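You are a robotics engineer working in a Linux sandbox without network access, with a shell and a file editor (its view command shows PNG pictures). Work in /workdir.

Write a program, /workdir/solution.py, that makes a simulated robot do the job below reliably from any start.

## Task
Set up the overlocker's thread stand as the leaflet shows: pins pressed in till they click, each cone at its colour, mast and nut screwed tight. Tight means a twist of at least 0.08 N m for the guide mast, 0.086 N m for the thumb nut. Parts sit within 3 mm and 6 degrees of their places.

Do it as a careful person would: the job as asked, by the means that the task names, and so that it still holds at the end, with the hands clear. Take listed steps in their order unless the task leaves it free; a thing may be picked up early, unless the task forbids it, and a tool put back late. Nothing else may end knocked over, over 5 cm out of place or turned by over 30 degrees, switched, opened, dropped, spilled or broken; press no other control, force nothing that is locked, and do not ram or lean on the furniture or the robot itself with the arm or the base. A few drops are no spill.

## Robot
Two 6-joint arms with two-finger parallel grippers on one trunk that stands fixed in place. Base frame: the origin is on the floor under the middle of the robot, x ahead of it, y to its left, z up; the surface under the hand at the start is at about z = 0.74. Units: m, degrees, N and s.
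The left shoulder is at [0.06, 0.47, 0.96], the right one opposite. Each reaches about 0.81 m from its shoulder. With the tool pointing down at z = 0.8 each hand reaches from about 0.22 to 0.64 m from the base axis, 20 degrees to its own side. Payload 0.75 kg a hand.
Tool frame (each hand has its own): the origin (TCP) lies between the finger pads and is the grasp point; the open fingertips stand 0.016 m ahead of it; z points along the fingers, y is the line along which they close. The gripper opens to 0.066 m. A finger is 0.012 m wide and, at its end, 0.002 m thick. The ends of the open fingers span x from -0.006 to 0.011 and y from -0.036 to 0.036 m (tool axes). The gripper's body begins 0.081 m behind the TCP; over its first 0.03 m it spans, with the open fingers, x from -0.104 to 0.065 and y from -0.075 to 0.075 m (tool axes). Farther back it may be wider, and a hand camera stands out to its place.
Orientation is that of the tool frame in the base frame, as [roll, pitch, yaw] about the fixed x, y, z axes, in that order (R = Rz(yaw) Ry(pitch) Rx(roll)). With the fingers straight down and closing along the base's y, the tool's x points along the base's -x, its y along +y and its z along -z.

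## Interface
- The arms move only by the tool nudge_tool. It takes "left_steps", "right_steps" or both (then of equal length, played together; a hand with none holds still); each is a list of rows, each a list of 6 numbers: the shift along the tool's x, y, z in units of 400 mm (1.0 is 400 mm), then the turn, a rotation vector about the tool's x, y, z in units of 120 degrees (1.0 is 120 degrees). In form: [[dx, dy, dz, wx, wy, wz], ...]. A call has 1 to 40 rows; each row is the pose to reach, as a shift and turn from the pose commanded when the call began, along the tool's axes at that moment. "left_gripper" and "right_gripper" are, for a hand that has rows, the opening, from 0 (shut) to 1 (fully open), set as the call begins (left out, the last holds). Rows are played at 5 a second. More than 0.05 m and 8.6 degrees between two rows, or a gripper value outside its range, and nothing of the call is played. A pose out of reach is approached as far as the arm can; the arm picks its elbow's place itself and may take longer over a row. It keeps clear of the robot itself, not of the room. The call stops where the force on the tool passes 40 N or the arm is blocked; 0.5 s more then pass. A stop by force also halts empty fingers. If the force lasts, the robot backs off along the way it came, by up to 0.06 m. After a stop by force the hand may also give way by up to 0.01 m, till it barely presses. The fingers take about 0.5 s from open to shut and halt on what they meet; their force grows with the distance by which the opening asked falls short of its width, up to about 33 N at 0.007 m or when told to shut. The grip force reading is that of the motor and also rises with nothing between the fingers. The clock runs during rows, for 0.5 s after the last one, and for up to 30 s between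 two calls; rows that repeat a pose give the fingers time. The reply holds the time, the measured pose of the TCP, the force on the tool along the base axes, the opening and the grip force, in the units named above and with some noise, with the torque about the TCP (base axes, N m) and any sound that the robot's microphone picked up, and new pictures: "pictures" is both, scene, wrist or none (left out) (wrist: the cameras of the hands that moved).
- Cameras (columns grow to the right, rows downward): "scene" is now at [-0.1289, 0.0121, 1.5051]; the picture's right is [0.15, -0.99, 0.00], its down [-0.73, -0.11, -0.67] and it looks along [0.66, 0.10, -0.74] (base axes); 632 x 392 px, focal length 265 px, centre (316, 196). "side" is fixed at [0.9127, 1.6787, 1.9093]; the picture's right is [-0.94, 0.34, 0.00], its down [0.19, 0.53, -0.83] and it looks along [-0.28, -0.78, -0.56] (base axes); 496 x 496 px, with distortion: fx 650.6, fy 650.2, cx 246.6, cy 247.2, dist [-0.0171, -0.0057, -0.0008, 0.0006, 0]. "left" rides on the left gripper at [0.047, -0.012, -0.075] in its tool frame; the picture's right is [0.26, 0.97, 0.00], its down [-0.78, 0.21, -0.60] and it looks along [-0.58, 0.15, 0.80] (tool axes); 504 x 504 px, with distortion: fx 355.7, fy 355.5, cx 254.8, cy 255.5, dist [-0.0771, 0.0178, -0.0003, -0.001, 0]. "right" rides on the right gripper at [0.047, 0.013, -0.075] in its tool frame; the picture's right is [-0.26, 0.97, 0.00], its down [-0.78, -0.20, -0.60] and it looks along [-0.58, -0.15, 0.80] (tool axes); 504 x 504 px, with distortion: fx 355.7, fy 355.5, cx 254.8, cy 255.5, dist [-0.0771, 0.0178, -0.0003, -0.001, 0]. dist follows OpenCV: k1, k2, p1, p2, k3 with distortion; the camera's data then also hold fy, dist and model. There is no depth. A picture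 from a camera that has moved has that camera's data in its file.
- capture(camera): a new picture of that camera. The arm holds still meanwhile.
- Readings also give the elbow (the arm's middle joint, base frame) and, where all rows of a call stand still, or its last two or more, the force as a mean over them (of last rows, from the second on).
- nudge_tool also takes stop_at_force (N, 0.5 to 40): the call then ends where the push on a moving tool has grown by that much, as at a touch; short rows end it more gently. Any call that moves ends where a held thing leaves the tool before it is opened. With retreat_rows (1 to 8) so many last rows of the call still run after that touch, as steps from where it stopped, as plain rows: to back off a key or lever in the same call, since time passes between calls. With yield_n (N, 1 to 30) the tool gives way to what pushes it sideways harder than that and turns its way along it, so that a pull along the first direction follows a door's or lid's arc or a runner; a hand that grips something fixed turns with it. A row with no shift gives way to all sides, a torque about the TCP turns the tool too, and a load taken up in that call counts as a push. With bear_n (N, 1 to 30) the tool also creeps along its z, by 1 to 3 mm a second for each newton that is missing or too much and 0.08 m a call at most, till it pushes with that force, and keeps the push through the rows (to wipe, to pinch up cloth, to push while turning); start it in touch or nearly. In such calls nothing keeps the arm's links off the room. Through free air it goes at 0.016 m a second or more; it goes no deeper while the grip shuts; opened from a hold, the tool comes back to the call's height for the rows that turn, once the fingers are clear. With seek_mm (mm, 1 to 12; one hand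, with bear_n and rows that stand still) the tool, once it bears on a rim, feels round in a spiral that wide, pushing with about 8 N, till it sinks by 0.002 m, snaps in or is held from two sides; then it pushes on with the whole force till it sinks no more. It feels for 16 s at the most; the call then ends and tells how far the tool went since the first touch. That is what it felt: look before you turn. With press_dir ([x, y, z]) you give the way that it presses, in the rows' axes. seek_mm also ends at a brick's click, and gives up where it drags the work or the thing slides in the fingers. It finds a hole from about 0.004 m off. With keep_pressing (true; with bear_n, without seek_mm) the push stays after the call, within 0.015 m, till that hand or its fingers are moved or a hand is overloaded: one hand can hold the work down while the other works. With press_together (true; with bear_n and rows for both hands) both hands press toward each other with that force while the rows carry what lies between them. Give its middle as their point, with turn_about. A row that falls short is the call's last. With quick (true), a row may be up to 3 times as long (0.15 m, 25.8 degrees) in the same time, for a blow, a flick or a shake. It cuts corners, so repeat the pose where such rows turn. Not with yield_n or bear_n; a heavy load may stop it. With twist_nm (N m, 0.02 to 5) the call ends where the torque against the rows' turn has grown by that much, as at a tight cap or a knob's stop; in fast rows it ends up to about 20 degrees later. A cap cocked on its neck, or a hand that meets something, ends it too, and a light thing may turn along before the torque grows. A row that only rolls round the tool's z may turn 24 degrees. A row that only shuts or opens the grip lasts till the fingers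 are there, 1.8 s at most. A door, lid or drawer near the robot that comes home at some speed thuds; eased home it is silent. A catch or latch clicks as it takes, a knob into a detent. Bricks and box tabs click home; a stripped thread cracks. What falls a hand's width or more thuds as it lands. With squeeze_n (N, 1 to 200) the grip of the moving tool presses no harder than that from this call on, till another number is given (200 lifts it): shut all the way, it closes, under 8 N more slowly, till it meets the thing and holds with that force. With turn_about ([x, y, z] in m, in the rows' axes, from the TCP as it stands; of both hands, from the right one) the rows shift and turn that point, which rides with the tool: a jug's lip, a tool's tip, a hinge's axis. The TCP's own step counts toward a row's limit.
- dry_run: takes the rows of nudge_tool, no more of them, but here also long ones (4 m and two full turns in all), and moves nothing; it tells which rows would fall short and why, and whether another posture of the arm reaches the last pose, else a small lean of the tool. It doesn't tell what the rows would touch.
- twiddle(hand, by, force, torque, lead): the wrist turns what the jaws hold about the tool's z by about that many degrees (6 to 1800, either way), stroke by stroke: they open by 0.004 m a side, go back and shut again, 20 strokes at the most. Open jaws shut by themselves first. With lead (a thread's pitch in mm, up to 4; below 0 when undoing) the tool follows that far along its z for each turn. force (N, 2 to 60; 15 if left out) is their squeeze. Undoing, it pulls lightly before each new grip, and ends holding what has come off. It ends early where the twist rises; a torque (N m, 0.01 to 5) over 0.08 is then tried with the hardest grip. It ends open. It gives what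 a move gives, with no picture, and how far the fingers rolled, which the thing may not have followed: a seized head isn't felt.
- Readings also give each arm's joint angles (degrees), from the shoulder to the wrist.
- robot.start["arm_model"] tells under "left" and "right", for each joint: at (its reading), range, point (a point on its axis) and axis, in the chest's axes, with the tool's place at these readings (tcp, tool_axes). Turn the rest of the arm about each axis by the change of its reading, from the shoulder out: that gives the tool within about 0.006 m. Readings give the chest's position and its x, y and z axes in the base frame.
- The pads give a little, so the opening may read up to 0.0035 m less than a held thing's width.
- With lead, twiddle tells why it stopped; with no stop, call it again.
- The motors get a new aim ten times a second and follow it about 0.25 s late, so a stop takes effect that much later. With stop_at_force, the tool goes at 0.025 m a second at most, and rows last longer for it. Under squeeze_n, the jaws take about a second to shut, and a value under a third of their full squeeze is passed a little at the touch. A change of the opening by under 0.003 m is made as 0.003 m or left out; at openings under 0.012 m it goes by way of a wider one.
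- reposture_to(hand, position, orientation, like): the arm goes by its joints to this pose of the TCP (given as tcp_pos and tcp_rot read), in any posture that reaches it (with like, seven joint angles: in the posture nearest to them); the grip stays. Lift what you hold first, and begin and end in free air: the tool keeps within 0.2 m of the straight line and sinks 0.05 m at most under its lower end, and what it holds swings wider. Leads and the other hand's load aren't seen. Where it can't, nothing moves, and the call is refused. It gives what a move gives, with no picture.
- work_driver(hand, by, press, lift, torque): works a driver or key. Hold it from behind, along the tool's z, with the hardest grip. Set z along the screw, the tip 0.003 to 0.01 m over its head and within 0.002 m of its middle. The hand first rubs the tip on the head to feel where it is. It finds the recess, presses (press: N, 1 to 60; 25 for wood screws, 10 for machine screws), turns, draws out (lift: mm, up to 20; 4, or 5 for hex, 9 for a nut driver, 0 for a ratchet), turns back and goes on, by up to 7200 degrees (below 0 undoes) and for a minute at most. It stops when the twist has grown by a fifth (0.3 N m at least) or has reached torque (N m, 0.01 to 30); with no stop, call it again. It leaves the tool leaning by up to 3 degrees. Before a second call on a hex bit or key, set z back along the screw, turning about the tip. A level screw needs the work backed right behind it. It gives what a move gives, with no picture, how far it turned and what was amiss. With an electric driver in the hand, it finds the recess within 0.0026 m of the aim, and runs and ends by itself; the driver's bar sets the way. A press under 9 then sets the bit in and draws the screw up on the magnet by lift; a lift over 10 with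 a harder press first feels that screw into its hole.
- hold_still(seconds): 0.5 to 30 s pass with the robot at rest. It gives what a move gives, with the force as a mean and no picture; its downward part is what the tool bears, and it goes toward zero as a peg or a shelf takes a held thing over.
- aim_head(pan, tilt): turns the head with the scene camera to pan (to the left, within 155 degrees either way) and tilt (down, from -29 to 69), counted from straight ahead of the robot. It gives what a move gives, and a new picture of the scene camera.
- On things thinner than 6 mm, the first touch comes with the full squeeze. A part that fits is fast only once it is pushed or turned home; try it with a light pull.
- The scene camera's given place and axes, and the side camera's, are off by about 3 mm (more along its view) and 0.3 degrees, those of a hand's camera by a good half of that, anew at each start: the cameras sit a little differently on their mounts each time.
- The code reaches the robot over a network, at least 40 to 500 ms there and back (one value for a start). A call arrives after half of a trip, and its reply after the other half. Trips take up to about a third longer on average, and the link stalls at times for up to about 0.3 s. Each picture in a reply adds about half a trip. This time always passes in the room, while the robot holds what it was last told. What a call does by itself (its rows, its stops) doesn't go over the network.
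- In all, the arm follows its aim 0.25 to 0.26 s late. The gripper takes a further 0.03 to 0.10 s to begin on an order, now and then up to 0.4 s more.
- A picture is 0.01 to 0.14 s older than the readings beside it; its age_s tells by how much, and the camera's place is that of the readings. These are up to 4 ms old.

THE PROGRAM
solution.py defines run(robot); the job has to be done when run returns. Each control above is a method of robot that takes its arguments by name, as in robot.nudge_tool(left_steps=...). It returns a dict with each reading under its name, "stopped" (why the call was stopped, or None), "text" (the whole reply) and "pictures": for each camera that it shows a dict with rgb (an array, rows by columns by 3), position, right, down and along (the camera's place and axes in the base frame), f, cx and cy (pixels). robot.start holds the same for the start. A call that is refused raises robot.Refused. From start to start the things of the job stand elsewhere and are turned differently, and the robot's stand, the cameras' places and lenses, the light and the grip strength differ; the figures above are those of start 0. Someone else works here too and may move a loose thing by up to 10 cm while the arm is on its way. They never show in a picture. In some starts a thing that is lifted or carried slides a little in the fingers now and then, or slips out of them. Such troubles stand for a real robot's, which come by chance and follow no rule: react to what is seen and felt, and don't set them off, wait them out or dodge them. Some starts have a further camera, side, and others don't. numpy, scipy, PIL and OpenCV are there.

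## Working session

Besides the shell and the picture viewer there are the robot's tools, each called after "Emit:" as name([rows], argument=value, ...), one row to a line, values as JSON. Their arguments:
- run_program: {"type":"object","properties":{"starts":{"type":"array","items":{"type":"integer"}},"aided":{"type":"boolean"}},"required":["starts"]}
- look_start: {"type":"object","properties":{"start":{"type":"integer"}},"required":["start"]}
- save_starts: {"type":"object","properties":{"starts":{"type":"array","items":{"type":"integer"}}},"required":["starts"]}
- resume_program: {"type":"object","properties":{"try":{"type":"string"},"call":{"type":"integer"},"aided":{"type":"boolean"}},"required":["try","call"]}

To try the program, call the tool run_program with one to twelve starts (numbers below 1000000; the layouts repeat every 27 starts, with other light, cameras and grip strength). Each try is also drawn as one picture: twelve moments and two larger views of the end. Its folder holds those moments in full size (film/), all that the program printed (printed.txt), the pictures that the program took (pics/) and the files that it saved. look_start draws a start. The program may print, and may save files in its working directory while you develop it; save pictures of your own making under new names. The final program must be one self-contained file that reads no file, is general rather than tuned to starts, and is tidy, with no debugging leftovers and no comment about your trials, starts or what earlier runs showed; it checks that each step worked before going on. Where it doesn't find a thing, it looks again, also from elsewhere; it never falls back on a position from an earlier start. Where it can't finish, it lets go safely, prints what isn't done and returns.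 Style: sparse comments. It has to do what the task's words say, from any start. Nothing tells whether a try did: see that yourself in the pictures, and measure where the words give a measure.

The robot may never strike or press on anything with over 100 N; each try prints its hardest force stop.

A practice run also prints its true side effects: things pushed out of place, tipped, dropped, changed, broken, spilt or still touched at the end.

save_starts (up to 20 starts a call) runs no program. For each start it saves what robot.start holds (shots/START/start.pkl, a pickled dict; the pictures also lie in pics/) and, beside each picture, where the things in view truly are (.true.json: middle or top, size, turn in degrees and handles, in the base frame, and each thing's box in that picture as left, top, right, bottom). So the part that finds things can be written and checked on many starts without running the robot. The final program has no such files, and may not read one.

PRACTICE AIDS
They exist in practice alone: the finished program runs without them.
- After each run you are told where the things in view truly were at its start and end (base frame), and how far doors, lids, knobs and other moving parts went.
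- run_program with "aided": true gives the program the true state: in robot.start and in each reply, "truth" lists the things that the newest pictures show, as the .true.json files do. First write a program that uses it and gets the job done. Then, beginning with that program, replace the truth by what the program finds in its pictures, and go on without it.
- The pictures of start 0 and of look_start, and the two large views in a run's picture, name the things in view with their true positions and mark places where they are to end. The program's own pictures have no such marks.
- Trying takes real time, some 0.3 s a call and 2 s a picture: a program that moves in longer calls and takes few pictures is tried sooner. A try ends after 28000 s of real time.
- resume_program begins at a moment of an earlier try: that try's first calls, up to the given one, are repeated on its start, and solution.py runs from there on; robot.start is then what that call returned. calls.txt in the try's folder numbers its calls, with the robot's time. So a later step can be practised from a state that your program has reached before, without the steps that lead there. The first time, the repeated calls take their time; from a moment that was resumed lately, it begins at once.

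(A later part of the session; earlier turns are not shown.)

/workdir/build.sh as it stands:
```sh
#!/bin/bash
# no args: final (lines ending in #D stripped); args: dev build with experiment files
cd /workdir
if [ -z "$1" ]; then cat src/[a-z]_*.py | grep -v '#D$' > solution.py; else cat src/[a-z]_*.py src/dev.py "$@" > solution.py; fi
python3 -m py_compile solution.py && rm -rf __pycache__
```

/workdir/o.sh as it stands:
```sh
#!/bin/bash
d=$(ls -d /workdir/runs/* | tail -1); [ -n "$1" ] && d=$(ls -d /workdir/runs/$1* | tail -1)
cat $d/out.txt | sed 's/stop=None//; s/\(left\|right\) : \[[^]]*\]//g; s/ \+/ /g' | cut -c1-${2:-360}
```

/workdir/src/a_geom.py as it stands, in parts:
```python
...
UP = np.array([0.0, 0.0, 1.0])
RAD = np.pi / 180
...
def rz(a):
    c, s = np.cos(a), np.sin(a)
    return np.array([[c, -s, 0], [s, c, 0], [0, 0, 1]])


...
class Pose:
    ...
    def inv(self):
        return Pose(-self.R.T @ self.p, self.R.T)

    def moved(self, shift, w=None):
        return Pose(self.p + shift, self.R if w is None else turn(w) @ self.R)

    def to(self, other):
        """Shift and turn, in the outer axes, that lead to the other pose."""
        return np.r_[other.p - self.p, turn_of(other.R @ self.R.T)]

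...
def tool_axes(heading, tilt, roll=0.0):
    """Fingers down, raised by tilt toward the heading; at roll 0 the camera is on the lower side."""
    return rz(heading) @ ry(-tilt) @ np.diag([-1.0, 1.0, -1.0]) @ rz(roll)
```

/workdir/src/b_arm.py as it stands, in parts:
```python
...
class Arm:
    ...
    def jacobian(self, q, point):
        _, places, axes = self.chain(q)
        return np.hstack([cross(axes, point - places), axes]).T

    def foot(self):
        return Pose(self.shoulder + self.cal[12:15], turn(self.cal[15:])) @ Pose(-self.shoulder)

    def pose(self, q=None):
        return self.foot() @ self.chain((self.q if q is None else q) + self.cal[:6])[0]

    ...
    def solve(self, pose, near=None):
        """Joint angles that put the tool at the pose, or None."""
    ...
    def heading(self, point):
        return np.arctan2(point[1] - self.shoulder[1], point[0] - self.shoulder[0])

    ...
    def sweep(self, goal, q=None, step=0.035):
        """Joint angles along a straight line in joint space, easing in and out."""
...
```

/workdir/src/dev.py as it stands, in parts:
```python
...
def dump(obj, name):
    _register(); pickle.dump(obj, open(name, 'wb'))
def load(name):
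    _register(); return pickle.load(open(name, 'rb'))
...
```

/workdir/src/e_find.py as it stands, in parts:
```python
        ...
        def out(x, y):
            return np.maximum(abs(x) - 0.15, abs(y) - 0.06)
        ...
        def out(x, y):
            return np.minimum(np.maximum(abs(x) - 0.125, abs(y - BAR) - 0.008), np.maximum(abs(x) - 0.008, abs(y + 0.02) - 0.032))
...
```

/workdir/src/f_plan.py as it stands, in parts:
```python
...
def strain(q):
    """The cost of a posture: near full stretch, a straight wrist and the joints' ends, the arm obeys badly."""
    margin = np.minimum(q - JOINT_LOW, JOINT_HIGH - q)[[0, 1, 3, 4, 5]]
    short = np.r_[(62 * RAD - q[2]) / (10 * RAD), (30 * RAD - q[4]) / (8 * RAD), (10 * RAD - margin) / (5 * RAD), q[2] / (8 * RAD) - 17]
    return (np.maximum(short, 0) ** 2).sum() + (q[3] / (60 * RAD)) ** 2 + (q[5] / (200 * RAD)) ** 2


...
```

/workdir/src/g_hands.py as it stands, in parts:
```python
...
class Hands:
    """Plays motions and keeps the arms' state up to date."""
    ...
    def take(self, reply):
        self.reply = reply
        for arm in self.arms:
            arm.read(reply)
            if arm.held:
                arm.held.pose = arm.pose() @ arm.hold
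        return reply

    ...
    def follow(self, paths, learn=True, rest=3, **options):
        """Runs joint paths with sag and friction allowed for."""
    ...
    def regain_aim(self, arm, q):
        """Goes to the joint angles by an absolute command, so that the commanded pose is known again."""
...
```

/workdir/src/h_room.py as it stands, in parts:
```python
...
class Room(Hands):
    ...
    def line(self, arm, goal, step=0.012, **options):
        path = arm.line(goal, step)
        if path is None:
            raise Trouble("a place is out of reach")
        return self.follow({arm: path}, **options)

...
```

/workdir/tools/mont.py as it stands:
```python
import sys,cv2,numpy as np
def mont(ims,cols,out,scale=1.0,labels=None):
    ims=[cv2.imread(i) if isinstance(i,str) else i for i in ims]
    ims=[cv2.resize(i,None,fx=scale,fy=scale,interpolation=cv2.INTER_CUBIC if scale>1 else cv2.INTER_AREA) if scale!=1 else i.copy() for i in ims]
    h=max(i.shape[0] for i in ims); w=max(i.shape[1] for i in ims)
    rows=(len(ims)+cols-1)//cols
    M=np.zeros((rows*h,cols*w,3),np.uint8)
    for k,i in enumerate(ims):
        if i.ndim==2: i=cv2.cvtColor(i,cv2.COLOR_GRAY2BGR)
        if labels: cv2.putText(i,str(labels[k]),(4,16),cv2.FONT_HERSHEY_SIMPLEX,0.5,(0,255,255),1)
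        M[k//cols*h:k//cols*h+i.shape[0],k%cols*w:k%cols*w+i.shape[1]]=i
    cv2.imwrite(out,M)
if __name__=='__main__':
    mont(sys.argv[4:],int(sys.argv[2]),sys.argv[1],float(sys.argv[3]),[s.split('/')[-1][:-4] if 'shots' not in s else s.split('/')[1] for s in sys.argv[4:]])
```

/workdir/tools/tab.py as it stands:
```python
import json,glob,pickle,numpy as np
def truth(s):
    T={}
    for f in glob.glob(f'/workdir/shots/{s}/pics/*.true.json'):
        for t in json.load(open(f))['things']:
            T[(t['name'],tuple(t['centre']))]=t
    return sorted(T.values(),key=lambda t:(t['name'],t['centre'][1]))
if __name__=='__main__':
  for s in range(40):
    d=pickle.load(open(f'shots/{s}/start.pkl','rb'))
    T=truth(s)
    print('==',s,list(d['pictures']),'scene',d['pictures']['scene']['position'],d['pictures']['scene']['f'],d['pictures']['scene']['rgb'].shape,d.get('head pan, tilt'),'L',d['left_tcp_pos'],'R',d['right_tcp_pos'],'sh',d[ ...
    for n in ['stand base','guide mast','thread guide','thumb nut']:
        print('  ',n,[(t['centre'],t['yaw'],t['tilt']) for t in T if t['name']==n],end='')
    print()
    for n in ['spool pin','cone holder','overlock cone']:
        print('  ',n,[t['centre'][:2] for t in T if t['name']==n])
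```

```bash
cd /workdir && cat > /tmp/k1.py <<'E'
import sys; sys.path.insert(0,'/workdir/tools')
from off import *
arms,D=load('runs/025_start25/data.pkl')
def series(i):
    a=arms[i]; out=[]
    for tag,d,e in D:
        p,R,q,F,Fm,M=e[i]; qc=a.solve(Pose(p,R),q)
        tau=a.jacobian(q,a.pose(q).p).T@np.r_[Fm,M]
        out.append((tag,d,q,qc,tau))
    return out
if __name__=='__main__':
    S=series(0); a=arms[0]
    for tag,d,q,qc,tau in S[:103:1]:
        if tag in('still','ax2','ax4'): print(tag,d[[2,4]],'qc',((qc-S[0][3])/RAD)[:5],'q',((q-S[0][2])/RAD)[:5],'tau',tau[:5])
E
python3 /tmp/k1.py
```

```text
still [0. 0.] qc [0. 0. 0. 0. 0.] q [0. 0. 0. 0. 0.] tau [-0.34 -1.79 -1.45 -0.04 -0.24]
still [0. 0.] qc [0. 0. 0. 0. 0.] q [ 0.01 -0.01  0.08 -0.07 -0.03] tau [-0.36 -1.62 -1.27 -0.11 -0.19]
still [0. 0.] qc [ 0.  0.  0. -0.  0.] q [ 0.03  0.05  0.08 -0.08 -0.01] tau [-0.33 -1.41 -0.99 -0.04 -0.1 ]
ax2 [-1.  0.] qc [ 0.    0.11  0.08 -0.14 -0.18] q [ 0.03  0.06  0.17 -0.3  -0.2 ] tau [-0.29 -1.68 -1.44 -0.05 -0.24]
ax2 [-2.  0.] qc [ 0.    0.22  0.16 -0.28 -0.36] q [ 0.05  0.08  0.17 -0.31 -0.22] tau [-0.2  -1.64 -1.26 -0.04 -0.17]
ax2 [-3.  0.] qc [ 0.    0.33  0.24 -0.42 -0.54] q [ 0.14  0.3   0.22 -0.69 -0.38] tau [-0.35 -1.64 -0.93 -0.05 -0.02]
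ax2 [-4.  0.] qc [ 0.    0.44  0.32 -0.57 -0.72] q [ 0.14  0.37  0.27 -0.69 -0.5 ] tau [ 0.08 -1.49 -0.68 -0.03  0.07]
ax2 [-5.  0.] qc [ 0.    0.55  0.4  -0.72 -0.9 ] q [ 0.14  0.49  0.28 -0.7  -0.72] tau [ 0.12 -1.88 -1.56  0.04 -0.31]
ax2 [-6.  0.] qc [ 0.    0.67  0.47 -0.87 -1.08] q [ 0.14  0.51  0.37 -1.01 -0.91] tau [-0.11 -1.72 -1.63 -0.08 -0.34]
ax2 [-7.  0.] qc [ 0.    0.78  0.55 -1.02 -1.27] q [ 0.11  0.62  0.48 -1.19 -1.21] tau [-0.18 -2.02 -2.   -0.06 -0.48]
ax2 [-8.  0.] qc [ 0.    0.89  0.63 -1.18 -1.45] q [ 0.13  0.77  0.57 -1.38 -1.42] tau [-0.08 -2.2  -2.16 -0.11 -0.54]
ax2 [-9.  0.] qc [ 0.    1.01  0.7  -1.34 -1.62] q [ 0.15  1.    0.59 -1.38 -1.51] tau [ 0.26 -1.59 -1.38 -0.05 -0.33]
ax2 [-10.   0.] qc [ 0.    1.12  0.78 -1.5  -1.8 ] q [ 0.14  0.99  0.88 -1.49 -1.69] tau [-0.06 -1.72 -2.18 -0.03 -0.62]
ax2 [-9.  0.] qc [ 0.    1.01  0.7  -1.34 -1.62] q [ 0.14  1.01  0.9  -1.49 -1.7 ] tau [ 0.08 -1.2  -1.08 -0.06 -0.36]
ax2 [-8.  0.] qc [ 0.    0.89  0.63 -1.18 -1.45] q [ 0.14  1.1   0.91 -1.5  -1.7 ] tau [ 0.07 -0.44  0.38  0.02  0.12]
ax2 [-7.  0.] qc [ 0.    0.78  0.55 -1.02 -1.27] q [ 0.12  1.08  0.88 -1.32 -1.41] tau [0.15 0.03 0.65 0.   0.13]
ax2 [-6.  0.] qc [ 0.    0.67  0.47 -0.87 -1.08] q [ 0.12  1.09  0.87 -1.08 -1.3 ] tau [0.15 0.48 1.07 0.03 0.31]
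ax2 [-5.  0.] qc [ 0.    0.55  0.4  -0.72 -0.9 ] q [ 0.12  1.07  0.85 -0.98 -1.13] tau [0.2  0.64 1.05 0.06 0.24]
ax2 [-4.  0.] qc [ 0.    0.44  0.32 -0.57 -0.72] q [ 0.13  1.08  0.8  -0.98 -0.93] tau [-0.01  1.01  1.62  0.02  0.5 ]
ax2 [-3.  0.] qc [ 0.    0.33  0.24 -0.42 -0.54] q [ 0.13  1.08  0.79 -0.8  -0.8 ] tau [-0.23  0.92  1.33  0.05  0.38]
ax2 [-2.  0.] qc [ 0.    0.22  0.16 -0.28 -0.36] q [ 0.17  1.05  0.74 -0.81 -0.74] tau [-0.15  0.88  1.1   0.03  0.29]
ax2 [-1.  0.] qc [ 0.    0.11  0.08 -0.14 -0.18] q [ 0.18  1.03  0.72 -0.69 -0.59] tau [-0.11  1.1   0.99 -0.01  0.17]
ax2 [0. 0.] qc [0. 0. 0. 0. 0.] q [ 0.18  1.01  0.66 -0.54 -0.4 ] tau [ 0.06  1.36  0.99 -0.03  0.11]
ax4 [0.   0.12] qc [-0.    0.03 -0.1   0.15  0.18] q [-0.02  0.77  0.36  0.1  -0.21] tau [-0.4   0.51 -0.12 -0.   -0.23]
ax4 [0.   0.24] qc [-0.01  0.06 -0.19  0.3   0.35] q [-0.    0.79  0.31  0.01 -0.19] tau [-0.14  0.77  0.75  0.01  0.13]
ax4 [0.   0.36] qc [-0.01  0.09 -0.29  0.44  0.53] q [ 0.02  0.75 -0.04  0.3   0.81] tau [-0.25  1.18  2.75  0.05  1.1 ]
ax4 [0.   0.48] qc [-0.01  0.12 -0.38  0.59  0.7 ] q [ 0.04  0.75 -0.15  0.31  0.86] tau [-0.26  0.91  2.46  0.01  1.  ]
ax4 [0.  0.6] qc [-0.01  0.15 -0.48  0.73  0.88] q [ 0.08  0.76 -0.19  0.31  0.9 ] tau [-0.36  0.6   1.63 -0.01  0.73]
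ax4 [0.   0.72] qc [-0.02  0.18 -0.57  0.86  1.05] q [ 0.08  0.76 -0.21  0.32  0.9 ] tau [-0.11  0.63  1.42  0.06  0.56]
ax4 [0.   0.84] qc [-0.02  0.21 -0.67  1.    1.23] q [ 0.09  0.75 -0.22  0.42  0.89] tau [-0.    0.54  1.02  0.01  0.33]
ax4 [0.   0.96] qc [-0.02  0.24 -0.77  1.13  1.4 ] q [ 0.09  0.76 -0.23  0.43  0.89] tau [-0.45  0.24  0.21 -0.08  0.01]
ax4 [0.   1.08] qc [-0.03  0.27 -0.86  1.27  1.58] q [ 0.12  0.76 -0.31  1.28  1.5 ] tau [-0.12  1.15  2.39  0.03  0.9 ]
ax4 [0.  1.2] qc [-0.03  0.31 -0.96  1.4   1.75] q [ 0.1   0.75 -0.34  1.42  1.49] tau [-0.01  0.96  1.77 -0.02  0.67]
ax4 [0.   1.08] qc [-0.03  0.27 -0.86  1.27  1.58] q [ 0.1   0.77 -0.41  1.48  1.51] tau [-0.02  0.46  1.19  0.05  0.56]
ax4 [0.   0.96] qc [-0.02  0.24 -0.77  1.13  1.4 ] q [ 0.09  0.76 -0.44  1.41  1.48] tau [-0.13  0.65  2.1   0.08  0.88]
ax4 [0.   0.84] qc [-0.02  0.21 -0.67  1.    1.23] q [ 0.09  0.78 -0.52  1.48  1.51] tau [0.08 0.6  1.71 0.03 0.67]
ax4 [0.   0.72] qc [-0.02  0.18 -0.57  0.86  1.05] q [ 0.08  0.77 -0.53  1.29  1.5 ] tau [-0.14  0.    0.56  0.05  0.4 ]
ax4 [0.  0.6] qc [-0.01  0.15 -0.48  0.73  0.88] q [-0.03  0.81 -0.5   1.39  0.72] tau [ 0.63 -0.78 -1.66 -0.08 -0.64]
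ax4 [0.   0.48] qc [-0.01  0.12 -0.38  0.59  0.7 ] q [-0.07  0.79 -0.44  1.39  0.68] tau [ 0.55 -0.61 -1.44 -0.06 -0.55]
ax4 [0.   0.36] qc [-0.01  0.09 -0.29  0.44  0.53] q [-0.01  0.8  -0.42  1.3   0.68] tau [-0.27 -0.85 -2.   -0.09 -0.87]
ax4 [0.   0.24] qc [-0.01  0.06 -0.19  0.3   0.35] q [ 0.    0.77 -0.02  0.59  0.29] tau [ 0.05 -0.73 -2.48 -0.1  -0.97]
ax4 [0.   0.12] qc [-0.    0.03 -0.1   0.15  0.18] q [-0.    0.76  0.07  0.59  0.2 ] tau [-0.01 -0.37 -1.54 -0.01 -0.57]
ax4 [0. 0.] qc [0. 0. 0. 0. 0.] q [-0.    0.76  0.08  0.59  0.2 ] tau [ 0.07 -0.35 -1.44 -0.03 -0.55]
```

```bash
cd /workdir && cat > /tmp/k2.py <<'E'
import sys; sys.path.insert(0,'/tmp')
from k1 import *
for i in (0,1):
    S=series(i); a=arms[i]
    L=np.array([(s[3]-s[2])/RAD for s in S]); T=np.array([s[4] for s in S])
    A=np.c_[L,np.ones(len(L))]; k=np.linalg.lstsq(A,T,rcond=None)[0]
    print(k.T); print('res',(A@k-T).std(0),'std',T.std(0)); print(np.corrcoef(T.T))
    print('F std',np.array([e[i][4] for _,_,e in D]).std(0),'M std',np.array([e[i][5] for _,_,e in D]).std(0), 'F-Fm', np.array([np.subtract(e[i][4],e[i][3]) for _,_,e in D]).std(0))
a=arms[0]; S=series(0); P0=a.pose(S[0][3]); h=rz(a.heading(P0.p))
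for (tag,d,q,qc,tau),(_,_,e) in zip(S,D):
    if tag in('ax4','ax3','ax1'):
        m=a.pose(qc).to(a.pose(q)); print(tag,d[[1,3,4]],np.r_[m[:3]@h*1e3,m[3:]@h/RAD],np.array(e[0][4])@h,np.array(e[0][5])@h)
E
python3 /tmp/k2.py
```

```text
[[-2.15 -0.12  0.27  0.08  0.2   0.36 -0.02]
 [-0.25 -1.38 -2.8  -0.19 -0.97 -0.11 -2.02]
 [-0.56  0.55 -5.23  0.04 -1.78  0.09 -1.29]
 [-0.19  0.03 -0.14 -0.03 -0.01  0.01 -0.02]
 [-0.08  0.56 -1.97  0.11 -0.86  0.09 -0.22]
 [ 0.14  0.02  0.07 -0.03  0.04 -0.04  0.04]]
res [0.22 0.33 0.86 0.05 0.34 0.05] std [0.35 0.87 1.76 0.07 0.74 0.05]
[[ 1.   -0.03 -0.26 -0.03 -0.29 -0.55]
 [-0.03  1.    0.66  0.46  0.48 -0.43]
 [-0.26  0.66  1.    0.78  0.97 -0.35]
 [-0.03  0.46  0.78  1.    0.77 -0.  ]
 [-0.29  0.48  0.97  0.77  1.   -0.28]
 [-0.55 -0.43 -0.35 -0.   -0.28  1.  ]]
F std [3.39 3.42 2.08] M std [0.14 0.12 0.06] F-Fm [0.58 0.63 0.55]
[[-1.3   0.02 -0.01 -0.28 -0.01  0.3   0.02]
 [-0.2  -0.58 -2.98  0.05 -1.09  0.65 -1.31]
 [-1.14  1.41 -5.44 -0.09 -2.29  1.77  0.14]
 [-0.41 -0.01 -0.05 -0.27 -0.09 -0.03 -0.01]
 [-0.76  1.31 -2.53 -0.1  -1.47  0.92  0.73]
 [-0.01 -0.01 -0.02 -0.06 -0.01 -0.06 -0.01]]
res [0.12 0.51 1.15 0.06 0.54 0.02] std [0.17 0.94 2.48 0.08 1.36 0.02]
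[[ 1.    0.05  0.07  0.74  0.08  0.2 ]
 [ 0.05  1.    0.89 -0.01  0.78  0.05]
 [ 0.07  0.89  1.   -0.    0.98 -0.02]
 [ 0.74 -0.01 -0.    1.   -0.    0.54]
 [ 0.08  0.78  0.98 -0.    1.   -0.03]
 [ 0.2   0.05 -0.02  0.54 -0.03  1.  ]]
F std [5.68 4.98 1.81] M std [0.14 0.16 0.02] F-Fm [0.7  0.69 0.53]
ax1 [0.6 0.  0. ] [-1.14 -0.66 -9.6   0.06  1.37  0.1 ] [ 4.91 -1.16 -0.31] [0.08 0.09 0.  ]
ax1 [1.2 0.  0. ] [-1.18 -1.01 -9.76  0.05  1.34  0.11] [ 4.31 -1.25  0.11] [0.07 0.1  0.04]
ax1 [1.8 0.  0. ] [-1.54 -1.21 -9.86  0.04  1.4   0.03] [ 1.93 -1.01 -1.22] [ 0.05 -0.02 -0.02]
ax1 [2.4 0.  0. ] [-1.54 -1.63 -9.85  0.02  1.4   0.08] [ 2.23 -0.66 -1.76] [ 0.07 -0.03 -0.02]
ax1 [3. 0. 0.] [-1.61 -1.35 -9.91  0.06  1.43  0.01] [ 2.74 -0.99 -1.23] [ 0.05  0.06 -0.03]
ax1 [3.6 0.  0. ] [-1.65 -0.82 -9.71  0.1   1.43  0.1 ] [ 3.61 -1.35  0.42] [0.16 0.21 0.01]
ax1 [4.2 0.  0. ] [-1.72 -0.94 -9.72  0.13  1.44  0.05] [ 3.48 -1.29  0.1 ] [0.08 0.19 0.05]
ax1 [4.8 0.  0. ] [-1.33 -0.75 -9.55  0.08  1.27  0.1 ] [ 4.01 -1.46  1.11] [0.09 0.2  0.05]
ax1 [5.4 0.  0. ] [-1.39 -1.3  -9.77  0.07  1.25  0.1 ] [ 4.13 -1.22  0.47] [0.04 0.18 0.02]
ax1 [6. 0. 0.] [-1.57 -0.71 -9.87  0.11  1.32  0.04] [ 4.65 -1.15  0.57] [0.08 0.21 0.01]
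ax1 [5.4 0.  0. ] [ -1.92  -0.   -10.29   0.1    1.33   0.04] [ 6.32 -0.56  1.3 ] [-0.01  0.23  0.08]
ax1 [4.8 0.  0. ] [ -2.15   0.55 -10.42   0.1    1.34   0.03] [ 2.2  -0.29 -0.47] [0.02 0.03 0.  ]
ax1 [4.2 0.  0. ] [ -2.39   1.19 -10.48   0.08   1.35   0.09] [ 4.9   0.81 -0.17] [-0.    0.05  0.04]
ax1 [3.6 0.  0. ] [ -2.46   1.71 -10.56   0.08   1.37   0.08] [ 3.96  0.48 -0.41] [-0.07  0.06  0.04]
ax1 [3. 0. 0.] [ -2.62   2.24 -10.42   0.08   1.34   0.18] [ 2.37  1.02 -0.3 ] [-0.03  0.04  0.06]
ax1 [2.4 0.  0. ] [ -2.64   1.04 -10.55   0.02   1.37   0.18] [ 1.27  0.72 -1.92] [-0.1  -0.22 -0.01]
ax1 [1.8 0.  0. ] [ -2.63   1.55 -10.49   0.02   1.36   0.18] [ 1.43  1.07 -1.83] [-0.08 -0.19 -0.04]
ax1 [1.2 0.  0. ] [ -2.61   1.72 -10.38   0.07   1.33   0.18] [ 1.84  1.03 -1.12] [-0.04 -0.02  0.02]
ax1 [0.6 0.  0. ] [ -2.93   1.03 -10.4    0.04   1.37   0.14] [ 3.65  1.22 -1.7 ] [-0.09 -0.17 -0.01]
ax1 [-0.  0.  0.] [ -2.95   1.46 -10.36   0.02   1.36   0.16] [ 1.62  0.98 -1.95] [-0.08 -0.19 -0.04]
ax4 [-0.    0.    0.12] [ -2.97   1.08 -10.35   0.01   1.25   0.13] [ 1.61  0.9  -1.76] [-0.08 -0.2   0.  ]
ax4 [-0.    0.    0.24] [ -2.73   1.04 -10.17   0.03   1.1    0.14] [-0.61  0.45 -2.07] [-0.05 -0.19 -0.06]
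ax4 [-0.    0.    0.36] [-3.53  1.44 -9.55  0.1   1.57  0.36] [-6.17  0.72 -2.32] [-0.01 -0.17 -0.08]
ax4 [-0.    0.    0.48] [-3.06  1.3  -9.01  0.1   1.4   0.36] [-5.91  0.72 -1.78] [ 0.03 -0.19 -0.07]
ax4 [-0.   0.   0.6] [-2.91  1.06 -8.89  0.1   1.28  0.34] [-3.86  0.87 -1.  ] [ 0.01 -0.04 -0.04]
ax4 [-0.    0.    0.72] [-2.8   1.   -8.74  0.1   1.13  0.33] [-3.14  0.25 -1.27] [-0.01 -0.09 -0.01]
ax4 [-0.    0.    0.84] [-2.75  0.81 -8.66  0.11  1.02  0.23] [-2.11  0.09 -1.28] [ 0.02 -0.14 -0.04]
ax4 [-0.    0.    0.96] [-2.72  0.76 -8.65  0.11  0.89  0.22] [-0.11  1.15 -0.85] [-0.04 -0.15 -0.07]
ax4 [-0.    0.    1.08] [-4.19  0.06 -9.45  0.14  1.4  -0.12] [-5.08  0.38 -2.47] [ 0.04 -0.21 -0.05]
ax4 [-0.   0.   1.2] [-4.04 -0.05 -9.27  0.18  1.26 -0.26] [-3.47  0.17 -2.01] [ 0.08 -0.12 -0.06]
ax4 [-0.    0.    1.08] [-3.75 -0.08 -9.06  0.14  1.36 -0.24] [-2.7   0.04 -0.61] [0.   0.06 0.  ]
ax4 [-0.    0.    0.96] [-3.44  0.06 -8.72  0.18  1.41 -0.26] [-5.4   0.39 -1.15] [-0.03 -0.13 -0.04]
ax4 [-0.    0.    0.84] [-3.11 -0.02 -8.44  0.14  1.5  -0.23] [-4.22 -0.04 -1.17] [ 0.03 -0.13 -0.06]
ax4 [-0.    0.    0.72] [-2.91  0.27 -8.2   0.23  1.57 -0.23] [-1.75  0.2   0.53] [-0.02  0.16  0.05]
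ax4 [-0.   0.   0.6] [-0.94  0.23 -7.41 -0.01  1.02 -0.24] [ 3.57 -1.41  1.76] [0.13 0.18 0.01]
ax4 [-0.    0.    0.48] [-1.23  0.48 -7.62 -0.01  1.16 -0.22] [ 3.26 -1.19  1.43] [ 0.09  0.19 -0.01]
ax4 [-0.    0.    0.36] [-1.31  0.17 -7.77 -0.05  1.28 -0.16] [4.45 0.59 1.32] [-0.06 -0.04  0.  ]
ax4 [-0.    0.    0.24] [-2.32  0.7  -9.09  0.04  1.31 -0.  ] [ 6.53 -0.27  1.43] [0.04 0.24 0.07]
ax4 [-0.    0.    0.12] [-2.56  0.66 -9.37  0.02  1.41 -0.02] [ 4.3  -0.19  0.81] [0.01 0.21 0.1 ]
ax4 [-0.  0.  0.] [-2.64  0.67 -9.44  0.02  1.54 -0.02] [ 4.   -0.27  0.74] [0.01 0.18 0.05]
ax3 [-0.    0.12  0.  ] [-2.83  0.68 -9.35 -0.1   1.54 -0.01] [ 3.1  -0.02  0.49] [0.04 0.17 0.03]
ax3 [-0.    0.24  0.  ] [-2.8   0.63 -9.34 -0.22  1.54 -0.02] [ 0.11 -0.08 -0.58] [ 0.06  0.02 -0.01]
ax3 [-0.    0.36  0.  ] [-1.82  0.71 -8.55  0.13  1.07  0.15] [5.84 0.35 1.65] [0.01 0.22 0.09]
ax3 [-0.    0.48  0.  ] [-1.98  0.63 -8.71  0.01  1.1   0.15] [5.69 0.4  0.83] [-0.01  0.19  0.1 ]
ax3 [-0.   0.6  0. ] [-2.27  0.6  -8.91 -0.12  1.12  0.14] [ 4.13 -0.53  0.58] [0.06 0.2  0.03]
ax3 [-0.    0.72  0.  ] [-2.52  1.01 -8.99  0.11  1.2   0.22] [-0.97  1.18 -0.81] [-0.15 -0.17 -0.03]
ax3 [-0.    0.84  0.  ] [-2.48  1.05 -8.75  0.02  1.21  0.22] [-0.8   1.15 -0.85] [-0.12 -0.16 -0.04]
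ax3 [-0.    0.96  0.  ] [-2.47  0.96 -8.69 -0.11  1.2   0.22] [-0.36  1.08 -0.7 ] [-0.1  -0.1  -0.02]
ax3 [-0.    1.08  0.  ] [-2.24  0.83 -8.57 -0.2   1.19  0.18] [-0.36  1.11 -0.54] [-0.1  -0.14 -0.03]
ax3 [-0.   1.2  0. ] [-2.61  1.49 -8.67  0.05  1.28  0.28] [ 0.37  1.17 -1.19] [-0.08 -0.21 -0.05]
ax3 [-0.    1.08  0.  ] [-2.62  1.2  -8.67  0.17  1.28  0.26] [ 0.96  1.1  -0.97] [-0.11 -0.15 -0.02]
ax3 [-0.    0.96  0.  ] [-2.6   1.22 -8.69  0.33  1.26  0.32] [0.53 1.05 0.63] [-0.04  0.    0.  ]
ax3 [-0.    0.84  0.  ] [-3.11 -0.43 -9.21  0.16  1.48 -0.17] [-0.71 -0.98 -1.07] [0.05 0.   0.01]
ax3 [-0.    0.72  0.  ] [-3.08 -0.45 -9.14  0.24  1.47 -0.15] [-0.44 -0.75 -0.9 ] [ 0.04  0.   -0.04]
ax3 [-0.   0.6  0. ] [-3.1  -0.4  -9.07  0.38  1.51 -0.14] [-0.54 -0.51 -0.85] [ 0.03 -0.04 -0.07]
ax3 [-0.    0.48  0.  ] [-2.76  0.05 -9.02 -0.09  1.42 -0.12] [ 0.88 -1.49  0.25] [ 0.07  0.24 -0.01]
ax3 [-0.    0.36  0.  ] [-2.76  0.03 -9.01  0.01  1.43 -0.18] [-0.5  -1.02 -0.95] [ 0.06  0.01 -0.03]
ax3 [-0.    0.24  0.  ] [-2.7   0.07 -8.86  0.1   1.41 -0.14] [-0.42 -0.73 -1.02] [ 0.04  0.03 -0.04]
ax3 [-0.    0.12  0.  ] [-2.66  0.06 -8.79  0.18  1.4  -0.12] [ 0.03 -1.07 -1.32] [ 0.03 -0.   -0.02]
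ax3 [-0.  0.  0.] [-2.66  0.15 -8.79  0.31  1.4  -0.11] [ 2.03 -0.11  0.44] [0.   0.13 0.07]
```

```bash
cd /workdir && ./o.sh 017 | head -50
```

```text
 0.00 [-0.14 0.16 0.13 0.11 0.05 -0.04] [-0.07 2.09 -0.01 0.42 0.18 -0.31]
 0.00 [-0.05 0.21 0.12 0.05 0.04 0.3 ] [-0.07 2.03 0.19 0.28 0.15 0.22]
 1.00 [-0.06 -0.01 0.07 -0.15 -0.16 0.49] [-0.06 0.02 0.28 0.04 -0.36 0.2 ]
 1.04 [-0.05 0.25 0.08 -0.08 0.02 0.24] [-0.07 0. 0.35 0.12 0.09 0.15]
 1.08 [-0.09 0.27 0.12 -0.04 0.06 0.41] [-0.02 -0.01 0.33 -0.14 0.06 0.71]
 1.12 [-0.14 0.21 0.09 0.13 0.13 0.18] [-0.01 0.01 0.29 -0.2 0.04 0.48]
 1.16 [-0.12 0.18 0.05 -0. 0.09 0.26] [-0.02 -0.06 0.27 0.05 0.09 0.2 ]
 1.20 [-0.17 0.16 0.05 0.15 0.07 0.2 ] [-0.05 -0.01 0.21 -0.17 0.07 0.77]
 1.24 [-0.05 0.14 0.06 -0.21 0.02 0.53] [-0.08 0.06 0.25 0.01 0.1 0.46]
 1.28 [-0.09 0.16 0.14 0.16 0.08 -0. ] [-0.01 0.15 0.21 -0.15 0.05 0.79]
 1.32 [-0.12 0.18 0.12 0.14 0.13 0.26] [ 0.01 0.07 0.18 -0.09 0.12 0.68]
 1.36 [-0.12 0.1 0.13 -0.14 0.08 0.43] [ 0.07 0.09 0.16 -0.22 0.09 0.74]
 1.40 [-0.15 0.21 0.1 0.32 0.05 0.07] [ 0.04 0.01 0.2 -0.14 0.07 0.8 ]
 1.44 [-0.03 0.14 0.09 -0.08 0. 0.34] [0.03 0.06 0.16 0.1 0.12 0.35]
 1.48 [-0.08 0.07 0.12 0.35 -0.02 -0.31] [-0. 0.05 0.21 -0.05 0.07 0.19]
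 1.48 [-0.09 0.09 0.14 0.27 0.09 0. ] [ 0.06 0.08 0.23 -0.12 0.15 0.14]
 1.48 [-0.02 0.1 0.16 -0.04 0.09 0.21] [ 0.04 0.19 0.23 -0.03 0.18 0.43]
 1.40 [0.06 0.32 0.22 0.04 0.27 0.39] [0.13 0.41 0.28 0.23 0.24 0.08]
 1.30 [ 0.14 0.51 0.32 0.24 0.25 -0.09] [0.13 0.61 0.38 0.24 0.33 0.21]
 1.20 [ 0.06 0.71 0.41 -0.15 0.27 0.6 ] [0.22 0.82 0.44 0.14 0.27 0.19]
 1.10 [ 0.14 0.9 0.48 0.24 0.34 -0.29] [0.18 1. 0.41 0.24 0.37 0.17]
 1.00 [0.11 1.12 0.5 0.35 0.34 0.18] [-0. 1.23 0.42 0.46 0.46 -0.31]
 0.90 [ 0.2 1.29 0.61 -0.03 0.28 0.61] [0.09 1.34 0.54 0.16 0.36 0.19]
 0.80 [ 0.24 1.52 0.52 -0.08 0.07 0.49] [0.16 1.53 0.61 0.24 0.25 0.28]
 0.70 [ 0.2 1.64 0.63 -0.03 0.07 0.4 ] [0.09 1.73 0.63 0.26 0.25 0.09]
 0.60 [0.1 1.82 0.71 0.12 0.14 0.16] [ 0.17 1.92 0.68 -0.06 0.24 0.49]
 0.50 [0.19 2.01 0.62 0.04 0.27 0.29] [ 0.25 2.11 0.72 -0.16 0.26 0.61]
 0.40 [ 0.2 2.15 0.61 -0.14 0.16 0.69] [0.33 2.24 0.53 0.01 0.36 0.47]
 0.30 [0.1 2.13 0.7 0.14 0.06 0.08] [0.17 2.13 0.59 0.03 0.25 0.39]
 0.20 [0.16 2.23 0.63 0.14 0.17 0.09] [0.07 2.13 0.51 0.24 0.35 0.08]
 0.10 [0.09 2.15 0.72 0.04 0.16 0.17] [ 0.1 2.21 0.51 -0.27 0.36 0.67]
-0.00 [ 0.15 2.22 0.71 -0.09 0.27 0.57] [-0.04 2.31 0.52 0.61 0.36 -0.63]
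-0.10 [0.06 2.22 0.7 0.04 0.35 0.29] [0.03 2.24 0.59 0.33 0.24 0. ]
-0.20 [0.16 2.23 0.52 0.12 0.44 0.28] [ 0.06 2.3 0.5 0.32 0.35 -0.04]
 2.00 [-0.03 0.3 -0.23 -0.08 -0.05 0.28] [-0.08 0.15 0.14 0.22 -0.15 -0.12]
-1.00 [ 0.19 2.24 0.61 0.05 0.46 -0.01] [0.15 2.11 0.88 0.13 0.16 0.19]
 2.00 [ 0.19 0.36 -0.07 -0.53 -0.04 0.79] [-0.23 -0.08 0.31 0.14 -0.14 -0.03]
-1.00 [ 0.17 2.04 1.11 -0.09 0.24 0.07] [0.19 2.22 0.72 0.11 0.05 0.26]
-1.00 [ 0.16 1.96 0.75 0.25 0.17 -0.12] [ 0.19 2.13 0.69 -0.18 0.04 0.69]
-1.00 [ 0.17 1.91 0.7 -0.36 0.16 0.69] [ 0.07 2.12 0.63 0.26 -0.05 -0.3 ]
```

```bash
cd /workdir && cat > /tmp/k3.py <<'E'
import sys; sys.path.insert(0,'/tmp')
from k1 import *
S=[series(0),series(1)]
for k,(tag,d,_) in enumerate(D):
    if tag in('still','ax2','ax0','t3','back'):
        o=[]
        for i in (0,1):
            a=arms[i]; _,_,q,qc,tau=S[i][k]; h=rz(a.heading(a.pose(S[i][0][3]).p))
            m=a.pose(qc).to(a.pose(q)); o.append(np.r_[m[:3]@h*1e3,m[3:]@h/RAD])
        print(tag,d[:3].round(1),*o)
E
python3 /tmp/k3.py
```

```text
still [0. 0. 0.] [-0.82  1.12 -2.41  0.03  0.43  0.17] [ -2.28   0.42 -17.68  -0.07   2.44   0.1 ]
still [0. 0. 0.] [-1.17  1.1  -2.75  0.07  0.47  0.14] [ -2.53   0.36 -17.53  -0.08   2.39   0.1 ]
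still [0. 0. 0.] [-1.25  1.01 -3.26  0.05  0.53  0.18] [ -2.62   0.4  -17.41  -0.08   2.4    0.1 ]
ax2 [ 0.  0. -1.] [-1.19  1.07 -2.47  0.02  0.42  0.26] [ -2.81   0.35 -16.4   -0.08   2.4    0.1 ]
ax2 [ 0.  0. -2.] [-1.19  0.93 -1.65  0.04  0.43  0.21] [ -2.47   0.37 -15.08  -0.07   2.25   0.09]
ax2 [ 0.  0. -3.] [-1.08  0.53 -2.29  0.04  0.49  0.29] [ -2.2    0.34 -14.09  -0.09   2.15   0.11]
ax2 [ 0.  0. -4.] [-1.08  0.43 -1.88  0.02  0.49  0.26] [ -1.61   0.34 -13.39  -0.09   1.93   0.1 ]
ax2 [ 0.  0. -5.] [-0.6   0.18 -1.46 -0.01  0.41  0.18] [ -1.5    0.39 -12.82  -0.08   1.78   0.1 ]
ax2 [ 0.  0. -6.] [-0.53  0.33 -0.8   0.04  0.3   0.2 ] [ -1.45   0.36 -12.02  -0.08   1.71   0.1 ]
ax2 [ 0.  0. -7.] [-0.44  0.47 -0.76  0.06  0.23  0.15] [ -2.29   0.47 -12.71  -0.07   1.74   0.1 ]
ax2 [ 0.  0. -8.] [-0.45  0.39 -1.08  0.06  0.25  0.14] [ -2.17   0.43 -12.14  -0.07   1.64   0.1 ]
ax2 [ 0.  0. -9.] [-0.51  0.11 -1.85  0.06  0.41  0.08] [ -2.31   0.38 -11.43  -0.1    1.62   0.11]
ax2 [  0.   0. -10.] [-1.71  0.2  -2.21  0.06  0.51  0.08] [ -2.11   0.35 -10.33  -0.1    1.52   0.11]
ax2 [ 0.  0. -9.] [-1.82  0.21 -3.48  0.06  0.54  0.08] [ -2.14   0.29 -11.33  -0.1    1.52   0.11]
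ax2 [ 0.  0. -8.] [-1.92  0.22 -5.22  0.08  0.64  0.05] [ -2.42   0.33 -12.19  -0.1    1.6    0.11]
ax2 [ 0.  0. -7.] [-2.58  0.45 -6.43  0.01  0.86  0.23] [ -2.98   0.19 -12.97  -0.08   1.76   0.09]
ax2 [ 0.  0. -6.] [-2.91  0.3  -7.7   0.04  1.01  0.11] [ -3.37   0.16 -13.7   -0.09   1.92   0.09]
ax2 [ 0.  0. -5.] [-3.27  0.36 -8.78  0.05  1.14  0.13] [ -3.06   0.28 -14.26  -0.08   1.83   0.1 ]
ax2 [ 0.  0. -4.] [-3.59  0.56 -9.96  0.1   1.3   0.18] [ -3.13   0.28 -14.96  -0.08   1.86   0.1 ]
ax2 [ 0.  0. -3.] [ -3.91   0.46 -11.12   0.05   1.42   0.2 ] [ -3.72   0.24 -15.39  -0.09   2.01   0.1 ]
ax2 [ 0.  0. -2.] [ -3.77   0.22 -11.73   0.06   1.41   0.19] [ -3.68   0.19 -16.19  -0.1    1.99   0.1 ]
ax2 [ 0.  0. -1.] [ -4.1    0.17 -12.75   0.06   1.52   0.2 ] [ -4.41   0.2  -16.74  -0.1    2.2    0.1 ]
ax2 [0. 0. 0.] [ -4.29   0.2  -13.53   0.04   1.63   0.24] [ -4.75   0.32 -17.15  -0.1    2.36   0.11]
ax0 [0.6 0.  0. ] [ -4.55   0.1  -13.19   0.04   1.59   0.2 ] [ -4.19   0.09 -15.47  -0.1    2.1    0.09]
ax0 [1.2 0.  0. ] [ -5.19   0.18 -12.99   0.04   1.62   0.2 ] [ -4.39   0.02 -14.88  -0.1    2.05   0.09]
ax0 [1.8 0.  0. ] [ -5.27   0.09 -12.31   0.08   1.63   0.07] [ -4.57   0.14 -14.67  -0.1    2.     0.09]
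ax0 [2.4 0.  0. ] [ -5.41  -0.   -11.72   0.09   1.57   0.07] [ -3.75   0.12 -12.89  -0.11   1.73   0.1 ]
ax0 [3. 0. 0.] [ -4.76  -0.07 -10.43   0.05   1.37   0.08] [ -3.97   0.04 -12.48  -0.12   1.68   0.09]
ax0 [3.6 0.  0. ] [ -5.03  -0.13 -10.01   0.06   1.36   0.09] [ -4.18  -0.09 -12.    -0.12   1.6    0.09]
ax0 [4.2 0.  0. ] [-5.06 -0.29 -9.4   0.07  1.27  0.04] [ -4.43   0.04 -11.49  -0.11   1.57   0.09]
ax0 [4.8 0.  0. ] [-4.01 -0.28 -7.75  0.04  1.01  0.07] [ -4.55   0.06 -10.54  -0.11   1.54   0.09]
ax0 [5.4 0.  0. ] [-4.33 -0.34 -7.35  0.04  0.94  0.06] [ -4.78   0.08 -10.2   -0.11   1.49   0.09]
ax0 [6. 0. 0.] [-4.62 -0.17 -7.05  0.08  1.02  0.11] [-4.93  0.05 -9.65 -0.1   1.39  0.09]
ax0 [5.4 0.  0. ] [-3.75 -0.23 -6.72  0.07  0.95  0.1 ] [-4.12  0.02 -9.42 -0.1   1.33  0.08]
ax0 [4.8 0.  0. ] [-2.78 -0.24 -6.76  0.08  0.95  0.1 ] [-3.45  0.03 -9.35 -0.1   1.32  0.09]
ax0 [4.2 0.  0. ] [-2.18 -0.24 -6.76  0.08  0.95  0.1 ] [-2.66  0.08 -9.29 -0.1   1.31  0.09]
ax0 [3.6 0.  0. ] [-1.62 -0.28 -6.83  0.08  0.96  0.1 ] [-2.22  0.08 -9.35 -0.1   1.31  0.09]
ax0 [3. 0. 0.] [-1.36 -0.33 -7.07  0.03  1.01  0.12] [-1.62  0.08 -9.35 -0.1   1.31  0.09]
ax0 [2.4 0.  0. ] [-0.91 -0.32 -7.23  0.03  1.04  0.12] [-1.03  0.08 -9.41 -0.1   1.32  0.09]
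ax0 [1.8 0.  0. ] [-0.54 -0.26 -7.21  0.04  1.05  0.13] [-0.49 -0.01 -9.42 -0.15  1.33  0.11]
ax0 [1.2 0.  0. ] [-1.39 -0.15 -8.57  0.06  1.26  0.15] [-0.43 -0.04 -9.92 -0.16  1.43  0.11]
ax0 [0.6 0.  0. ] [-1.13 -0.13 -8.93  0.05  1.26  0.14] [ -1.58  -0.09 -11.76  -0.17   1.72   0.11]
ax0 [-0.  0.  0.] [-1.02 -0.1  -9.46  0.08  1.34  0.11] [ -1.61  -0.12 -12.55  -0.18   1.8    0.11]
t3 [ 0.   1.7 -1.2] [-1.15 -1.15 -7.    0.06  0.77 -0.05] [-2.16 -1.44 -8.4   0.1   1.35  0.07]
t3 [ 2.8 -0.6 -1.2] [-3.88  1.34 -7.01  0.04  0.75  0.1 ] [-3.77  1.02 -7.47  0.11  1.14  0.07]
t3 [-1.9 -0.6 -1.6] [-0.38  1.27 -7.68  0.07  0.92  0.16] [ 0.78  1.02 -7.97  0.11  1.18  0.07]
t3 [0.8 1.2 0.1] [-3.23 -0.83 -9.7   0.04  1.01 -0.12] [-2.34 -0.72 -9.79  0.11  1.32  0.08]
t3 [-1.8  2.9  1.5] [ -1.21  -1.03 -11.46   0.06   1.25  -0.11] [ -0.28  -0.62 -10.97   0.09   1.4    0.11]
t3 [-0.7  0.  -2.9] [-1.59  1.33 -6.45  0.11  0.94  0.12] [-1.37  1.7  -7.38  0.11  1.3   0.12]
t3 [ 1.5 -0.3 -1.7] [-3.66  1.47 -7.43  0.08  0.89  0.14] [-3.49  1.55 -8.46  0.11  1.26  0.07]
t3 [ 3.  -1.4  2.1] [-4.32  1.47 -9.65  0.05  1.11  0.2 ] [-3.56  0.83 -8.24  0.1   1.33  0.07]
t3 [-0.8  1.6 -2.8] [-0.91 -1.77 -6.01 -0.08  0.85  0.08] [-0.84 -1.63 -7.82  0.1   1.23  0.1 ]
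t3 [-2.2 -1.7  0.4] [ -0.75  -0.31 -10.21   0.05   1.16   0.04] [ -0.23   0.87 -10.86   0.1    1.42   0.11]
t3 [2.2 1.4 0.6] [-4.16 -1.93 -9.04  0.1   1.15 -0.13] [-3.67 -1.46 -9.25  0.1   1.34  0.1 ]
t3 [-2.5  2.8  0.2] [-0.13 -2.   -9.95  0.04  1.17  0.01] [ -1.63  -2.06 -12.15   0.08   1.73   0.11]
back [0. 0. 0.] [-1.56  1.66 -6.69  0.02  0.94  0.22] [-1.11  0.46 -7.99  0.06  1.22  0.  ]
back [0. 0. 0.] [ -6.15   0.44 -11.37   0.06   1.74  -0.18] [ -3.68  -1.32 -11.97   0.09   1.54  -0.43]
back [0. 0. 0.] [-2.37 -0.54 -8.92  0.32  1.41 -0.5 ] [ -1.32  -0.31 -14.41  -0.06   2.22  -0.  ]
back [0. 0. 0.] [ -6.06   0.76 -12.45   0.27   1.92  -0.03] [ -6.57   1.23 -14.82   0.12   2.04   0.03]
back [0. 0. 0.] [ -4.34   1.11 -15.1   -0.05   1.82   0.07] [ -4.76  -0.47 -13.11  -0.2    2.06   0.2 ]
back [0. 0. 0.] [ -5.56   1.45 -15.34   0.22   2.29   0.1 ] [ -4.73  -1.86 -11.47  -0.07   2.21   0.25]
back [0. 0. 0.] [ -2.42   0.82 -11.43  -0.28   1.92   0.17] [-1.33 -0.47 -9.2  -0.35  1.47  0.31]
back [0. 0. 0.] [ -2.78   0.42 -12.36  -0.01   1.54  -0.18] [ -1.76  -1.19 -10.69  -0.3    1.45  -0.01]
```

```bash
cd /workdir
cat > tools/e19.py <<'E'
def main(robot):
    H = Hands(robot); rng = np.random.default_rng(robot.start['left_joint angles'][0].__int__()); data = []
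    for a in H.arms: H.regain_aim(a, a.solve(Pose([0.3, 0.35 * a.side, 1.08], tool_axes(0, 0))))
    for trial in range(16):
        var = trial % 4; G = {}; foot = {}
        for a in H.arms:
            while True:
                p = np.array([rng.uniform(0.3, 0.55), a.side * rng.uniform(0.1, 0.15), rng.uniform(0.93, 0.96)]); tilt = rng.choice([15, 35, 45])
                g = Pose(p, tool_axes(a.heading(p) + rng.uniform(-.3, .3), tilt * RAD)); q = a.solve(g)
                if q is not None and strain(q) < 1.5 and (a.side < 0 or p[0] < 0.42): break
            G[a] = g; foot[a] = g.inv()(p - UP * 0.1)
        H.follow({a: a.sweep(a.solve(G[a].moved(UP * 0.04))) for a in H.arms})
        H.follow({a: a.line(G[a].moved(UP * 0.025), 0.008) for a in H.arms})
        H.follow({a: a.line(G[a].moved(UP * 0.014), 0.008) for a in H.arms})
        E = {a: [] for a in H.arms}; way = {a: -a.side * a.way[0] for a in H.arms}
        step = 0.002 if var == 3 else 0.0012
        for k in range(13):
            if var == 2:
                H.follow({a: [a.solve(G[a].moved(UP * (0.014 - step * (k + 1))), a.q)] for a in H.arms}, rest=1)
            else:
                steps = {}
                for a in H.arms:
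                    h = rz(a.heading(G[a].p)); e = (G[a](foot[a]) - a.pose()(foot[a])) @ h
                    d = np.r_[0.7 * e[:2], -step]
                    if var in (1, 3) and abs(e[1]) > 0.0003 and e[1] * way[a] < 0:
                        way[a] = np.sign(e[1]); d[1] += way[a] * 0.0015
                    g = a.aim.moved(h @ d); steps[a.name + '_steps'] = a.steps([g] * 2); a.aim = g
                H.take(robot.nudge_tool(**steps))
            for a in H.arms:
                E[a].append((a.pose()(foot[a]) - G[a](foot[a])) @ rz(a.heading(G[a].p)) * 1e3)
        for a in H.arms: data.append((var, a.name, np.array(E[a])))
        pickle.dump(data, open('data.pkl', 'wb'))
E
./build.sh tools/e19.py
cat > /tmp/k4.py <<'E'
import pickle,glob,sys,numpy as np
np.set_printoptions(suppress=True,linewidth=200,precision=2)
D=[d for f in sorted(glob.glob(f'/workdir/runs/{sys.argv[1]}*/data.pkl')) for d in pickle.load(open(f,'rb'))]
for v in sorted({d[0] for d in D}):
    E=np.array([d[2] for d in D if d[0]==v]); print('var',v,len(E))
    print(' rad',np.sqrt((E[...,0]**2).mean(0))); print(' tan',np.sqrt((E[...,1]**2).mean(0))); print(' dz',np.diff(E[...,2]).mean(0),np.diff(E[...,2]).std().round(2))
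    r=np.hypot(E[:,6:,0],E[:,6:,1]); print(' median',np.median(r).round(2),'p<.5',(r<.5).mean().round(2),'p<.8',(r<.8).mean().round(2),'mean rad',E[:,6:,0].mean().round(2))
    for e in E[:int(sys.argv[2]) if len(sys.argv)>2 else 0]: print(e.T)
E
```

```text
(no output)
```

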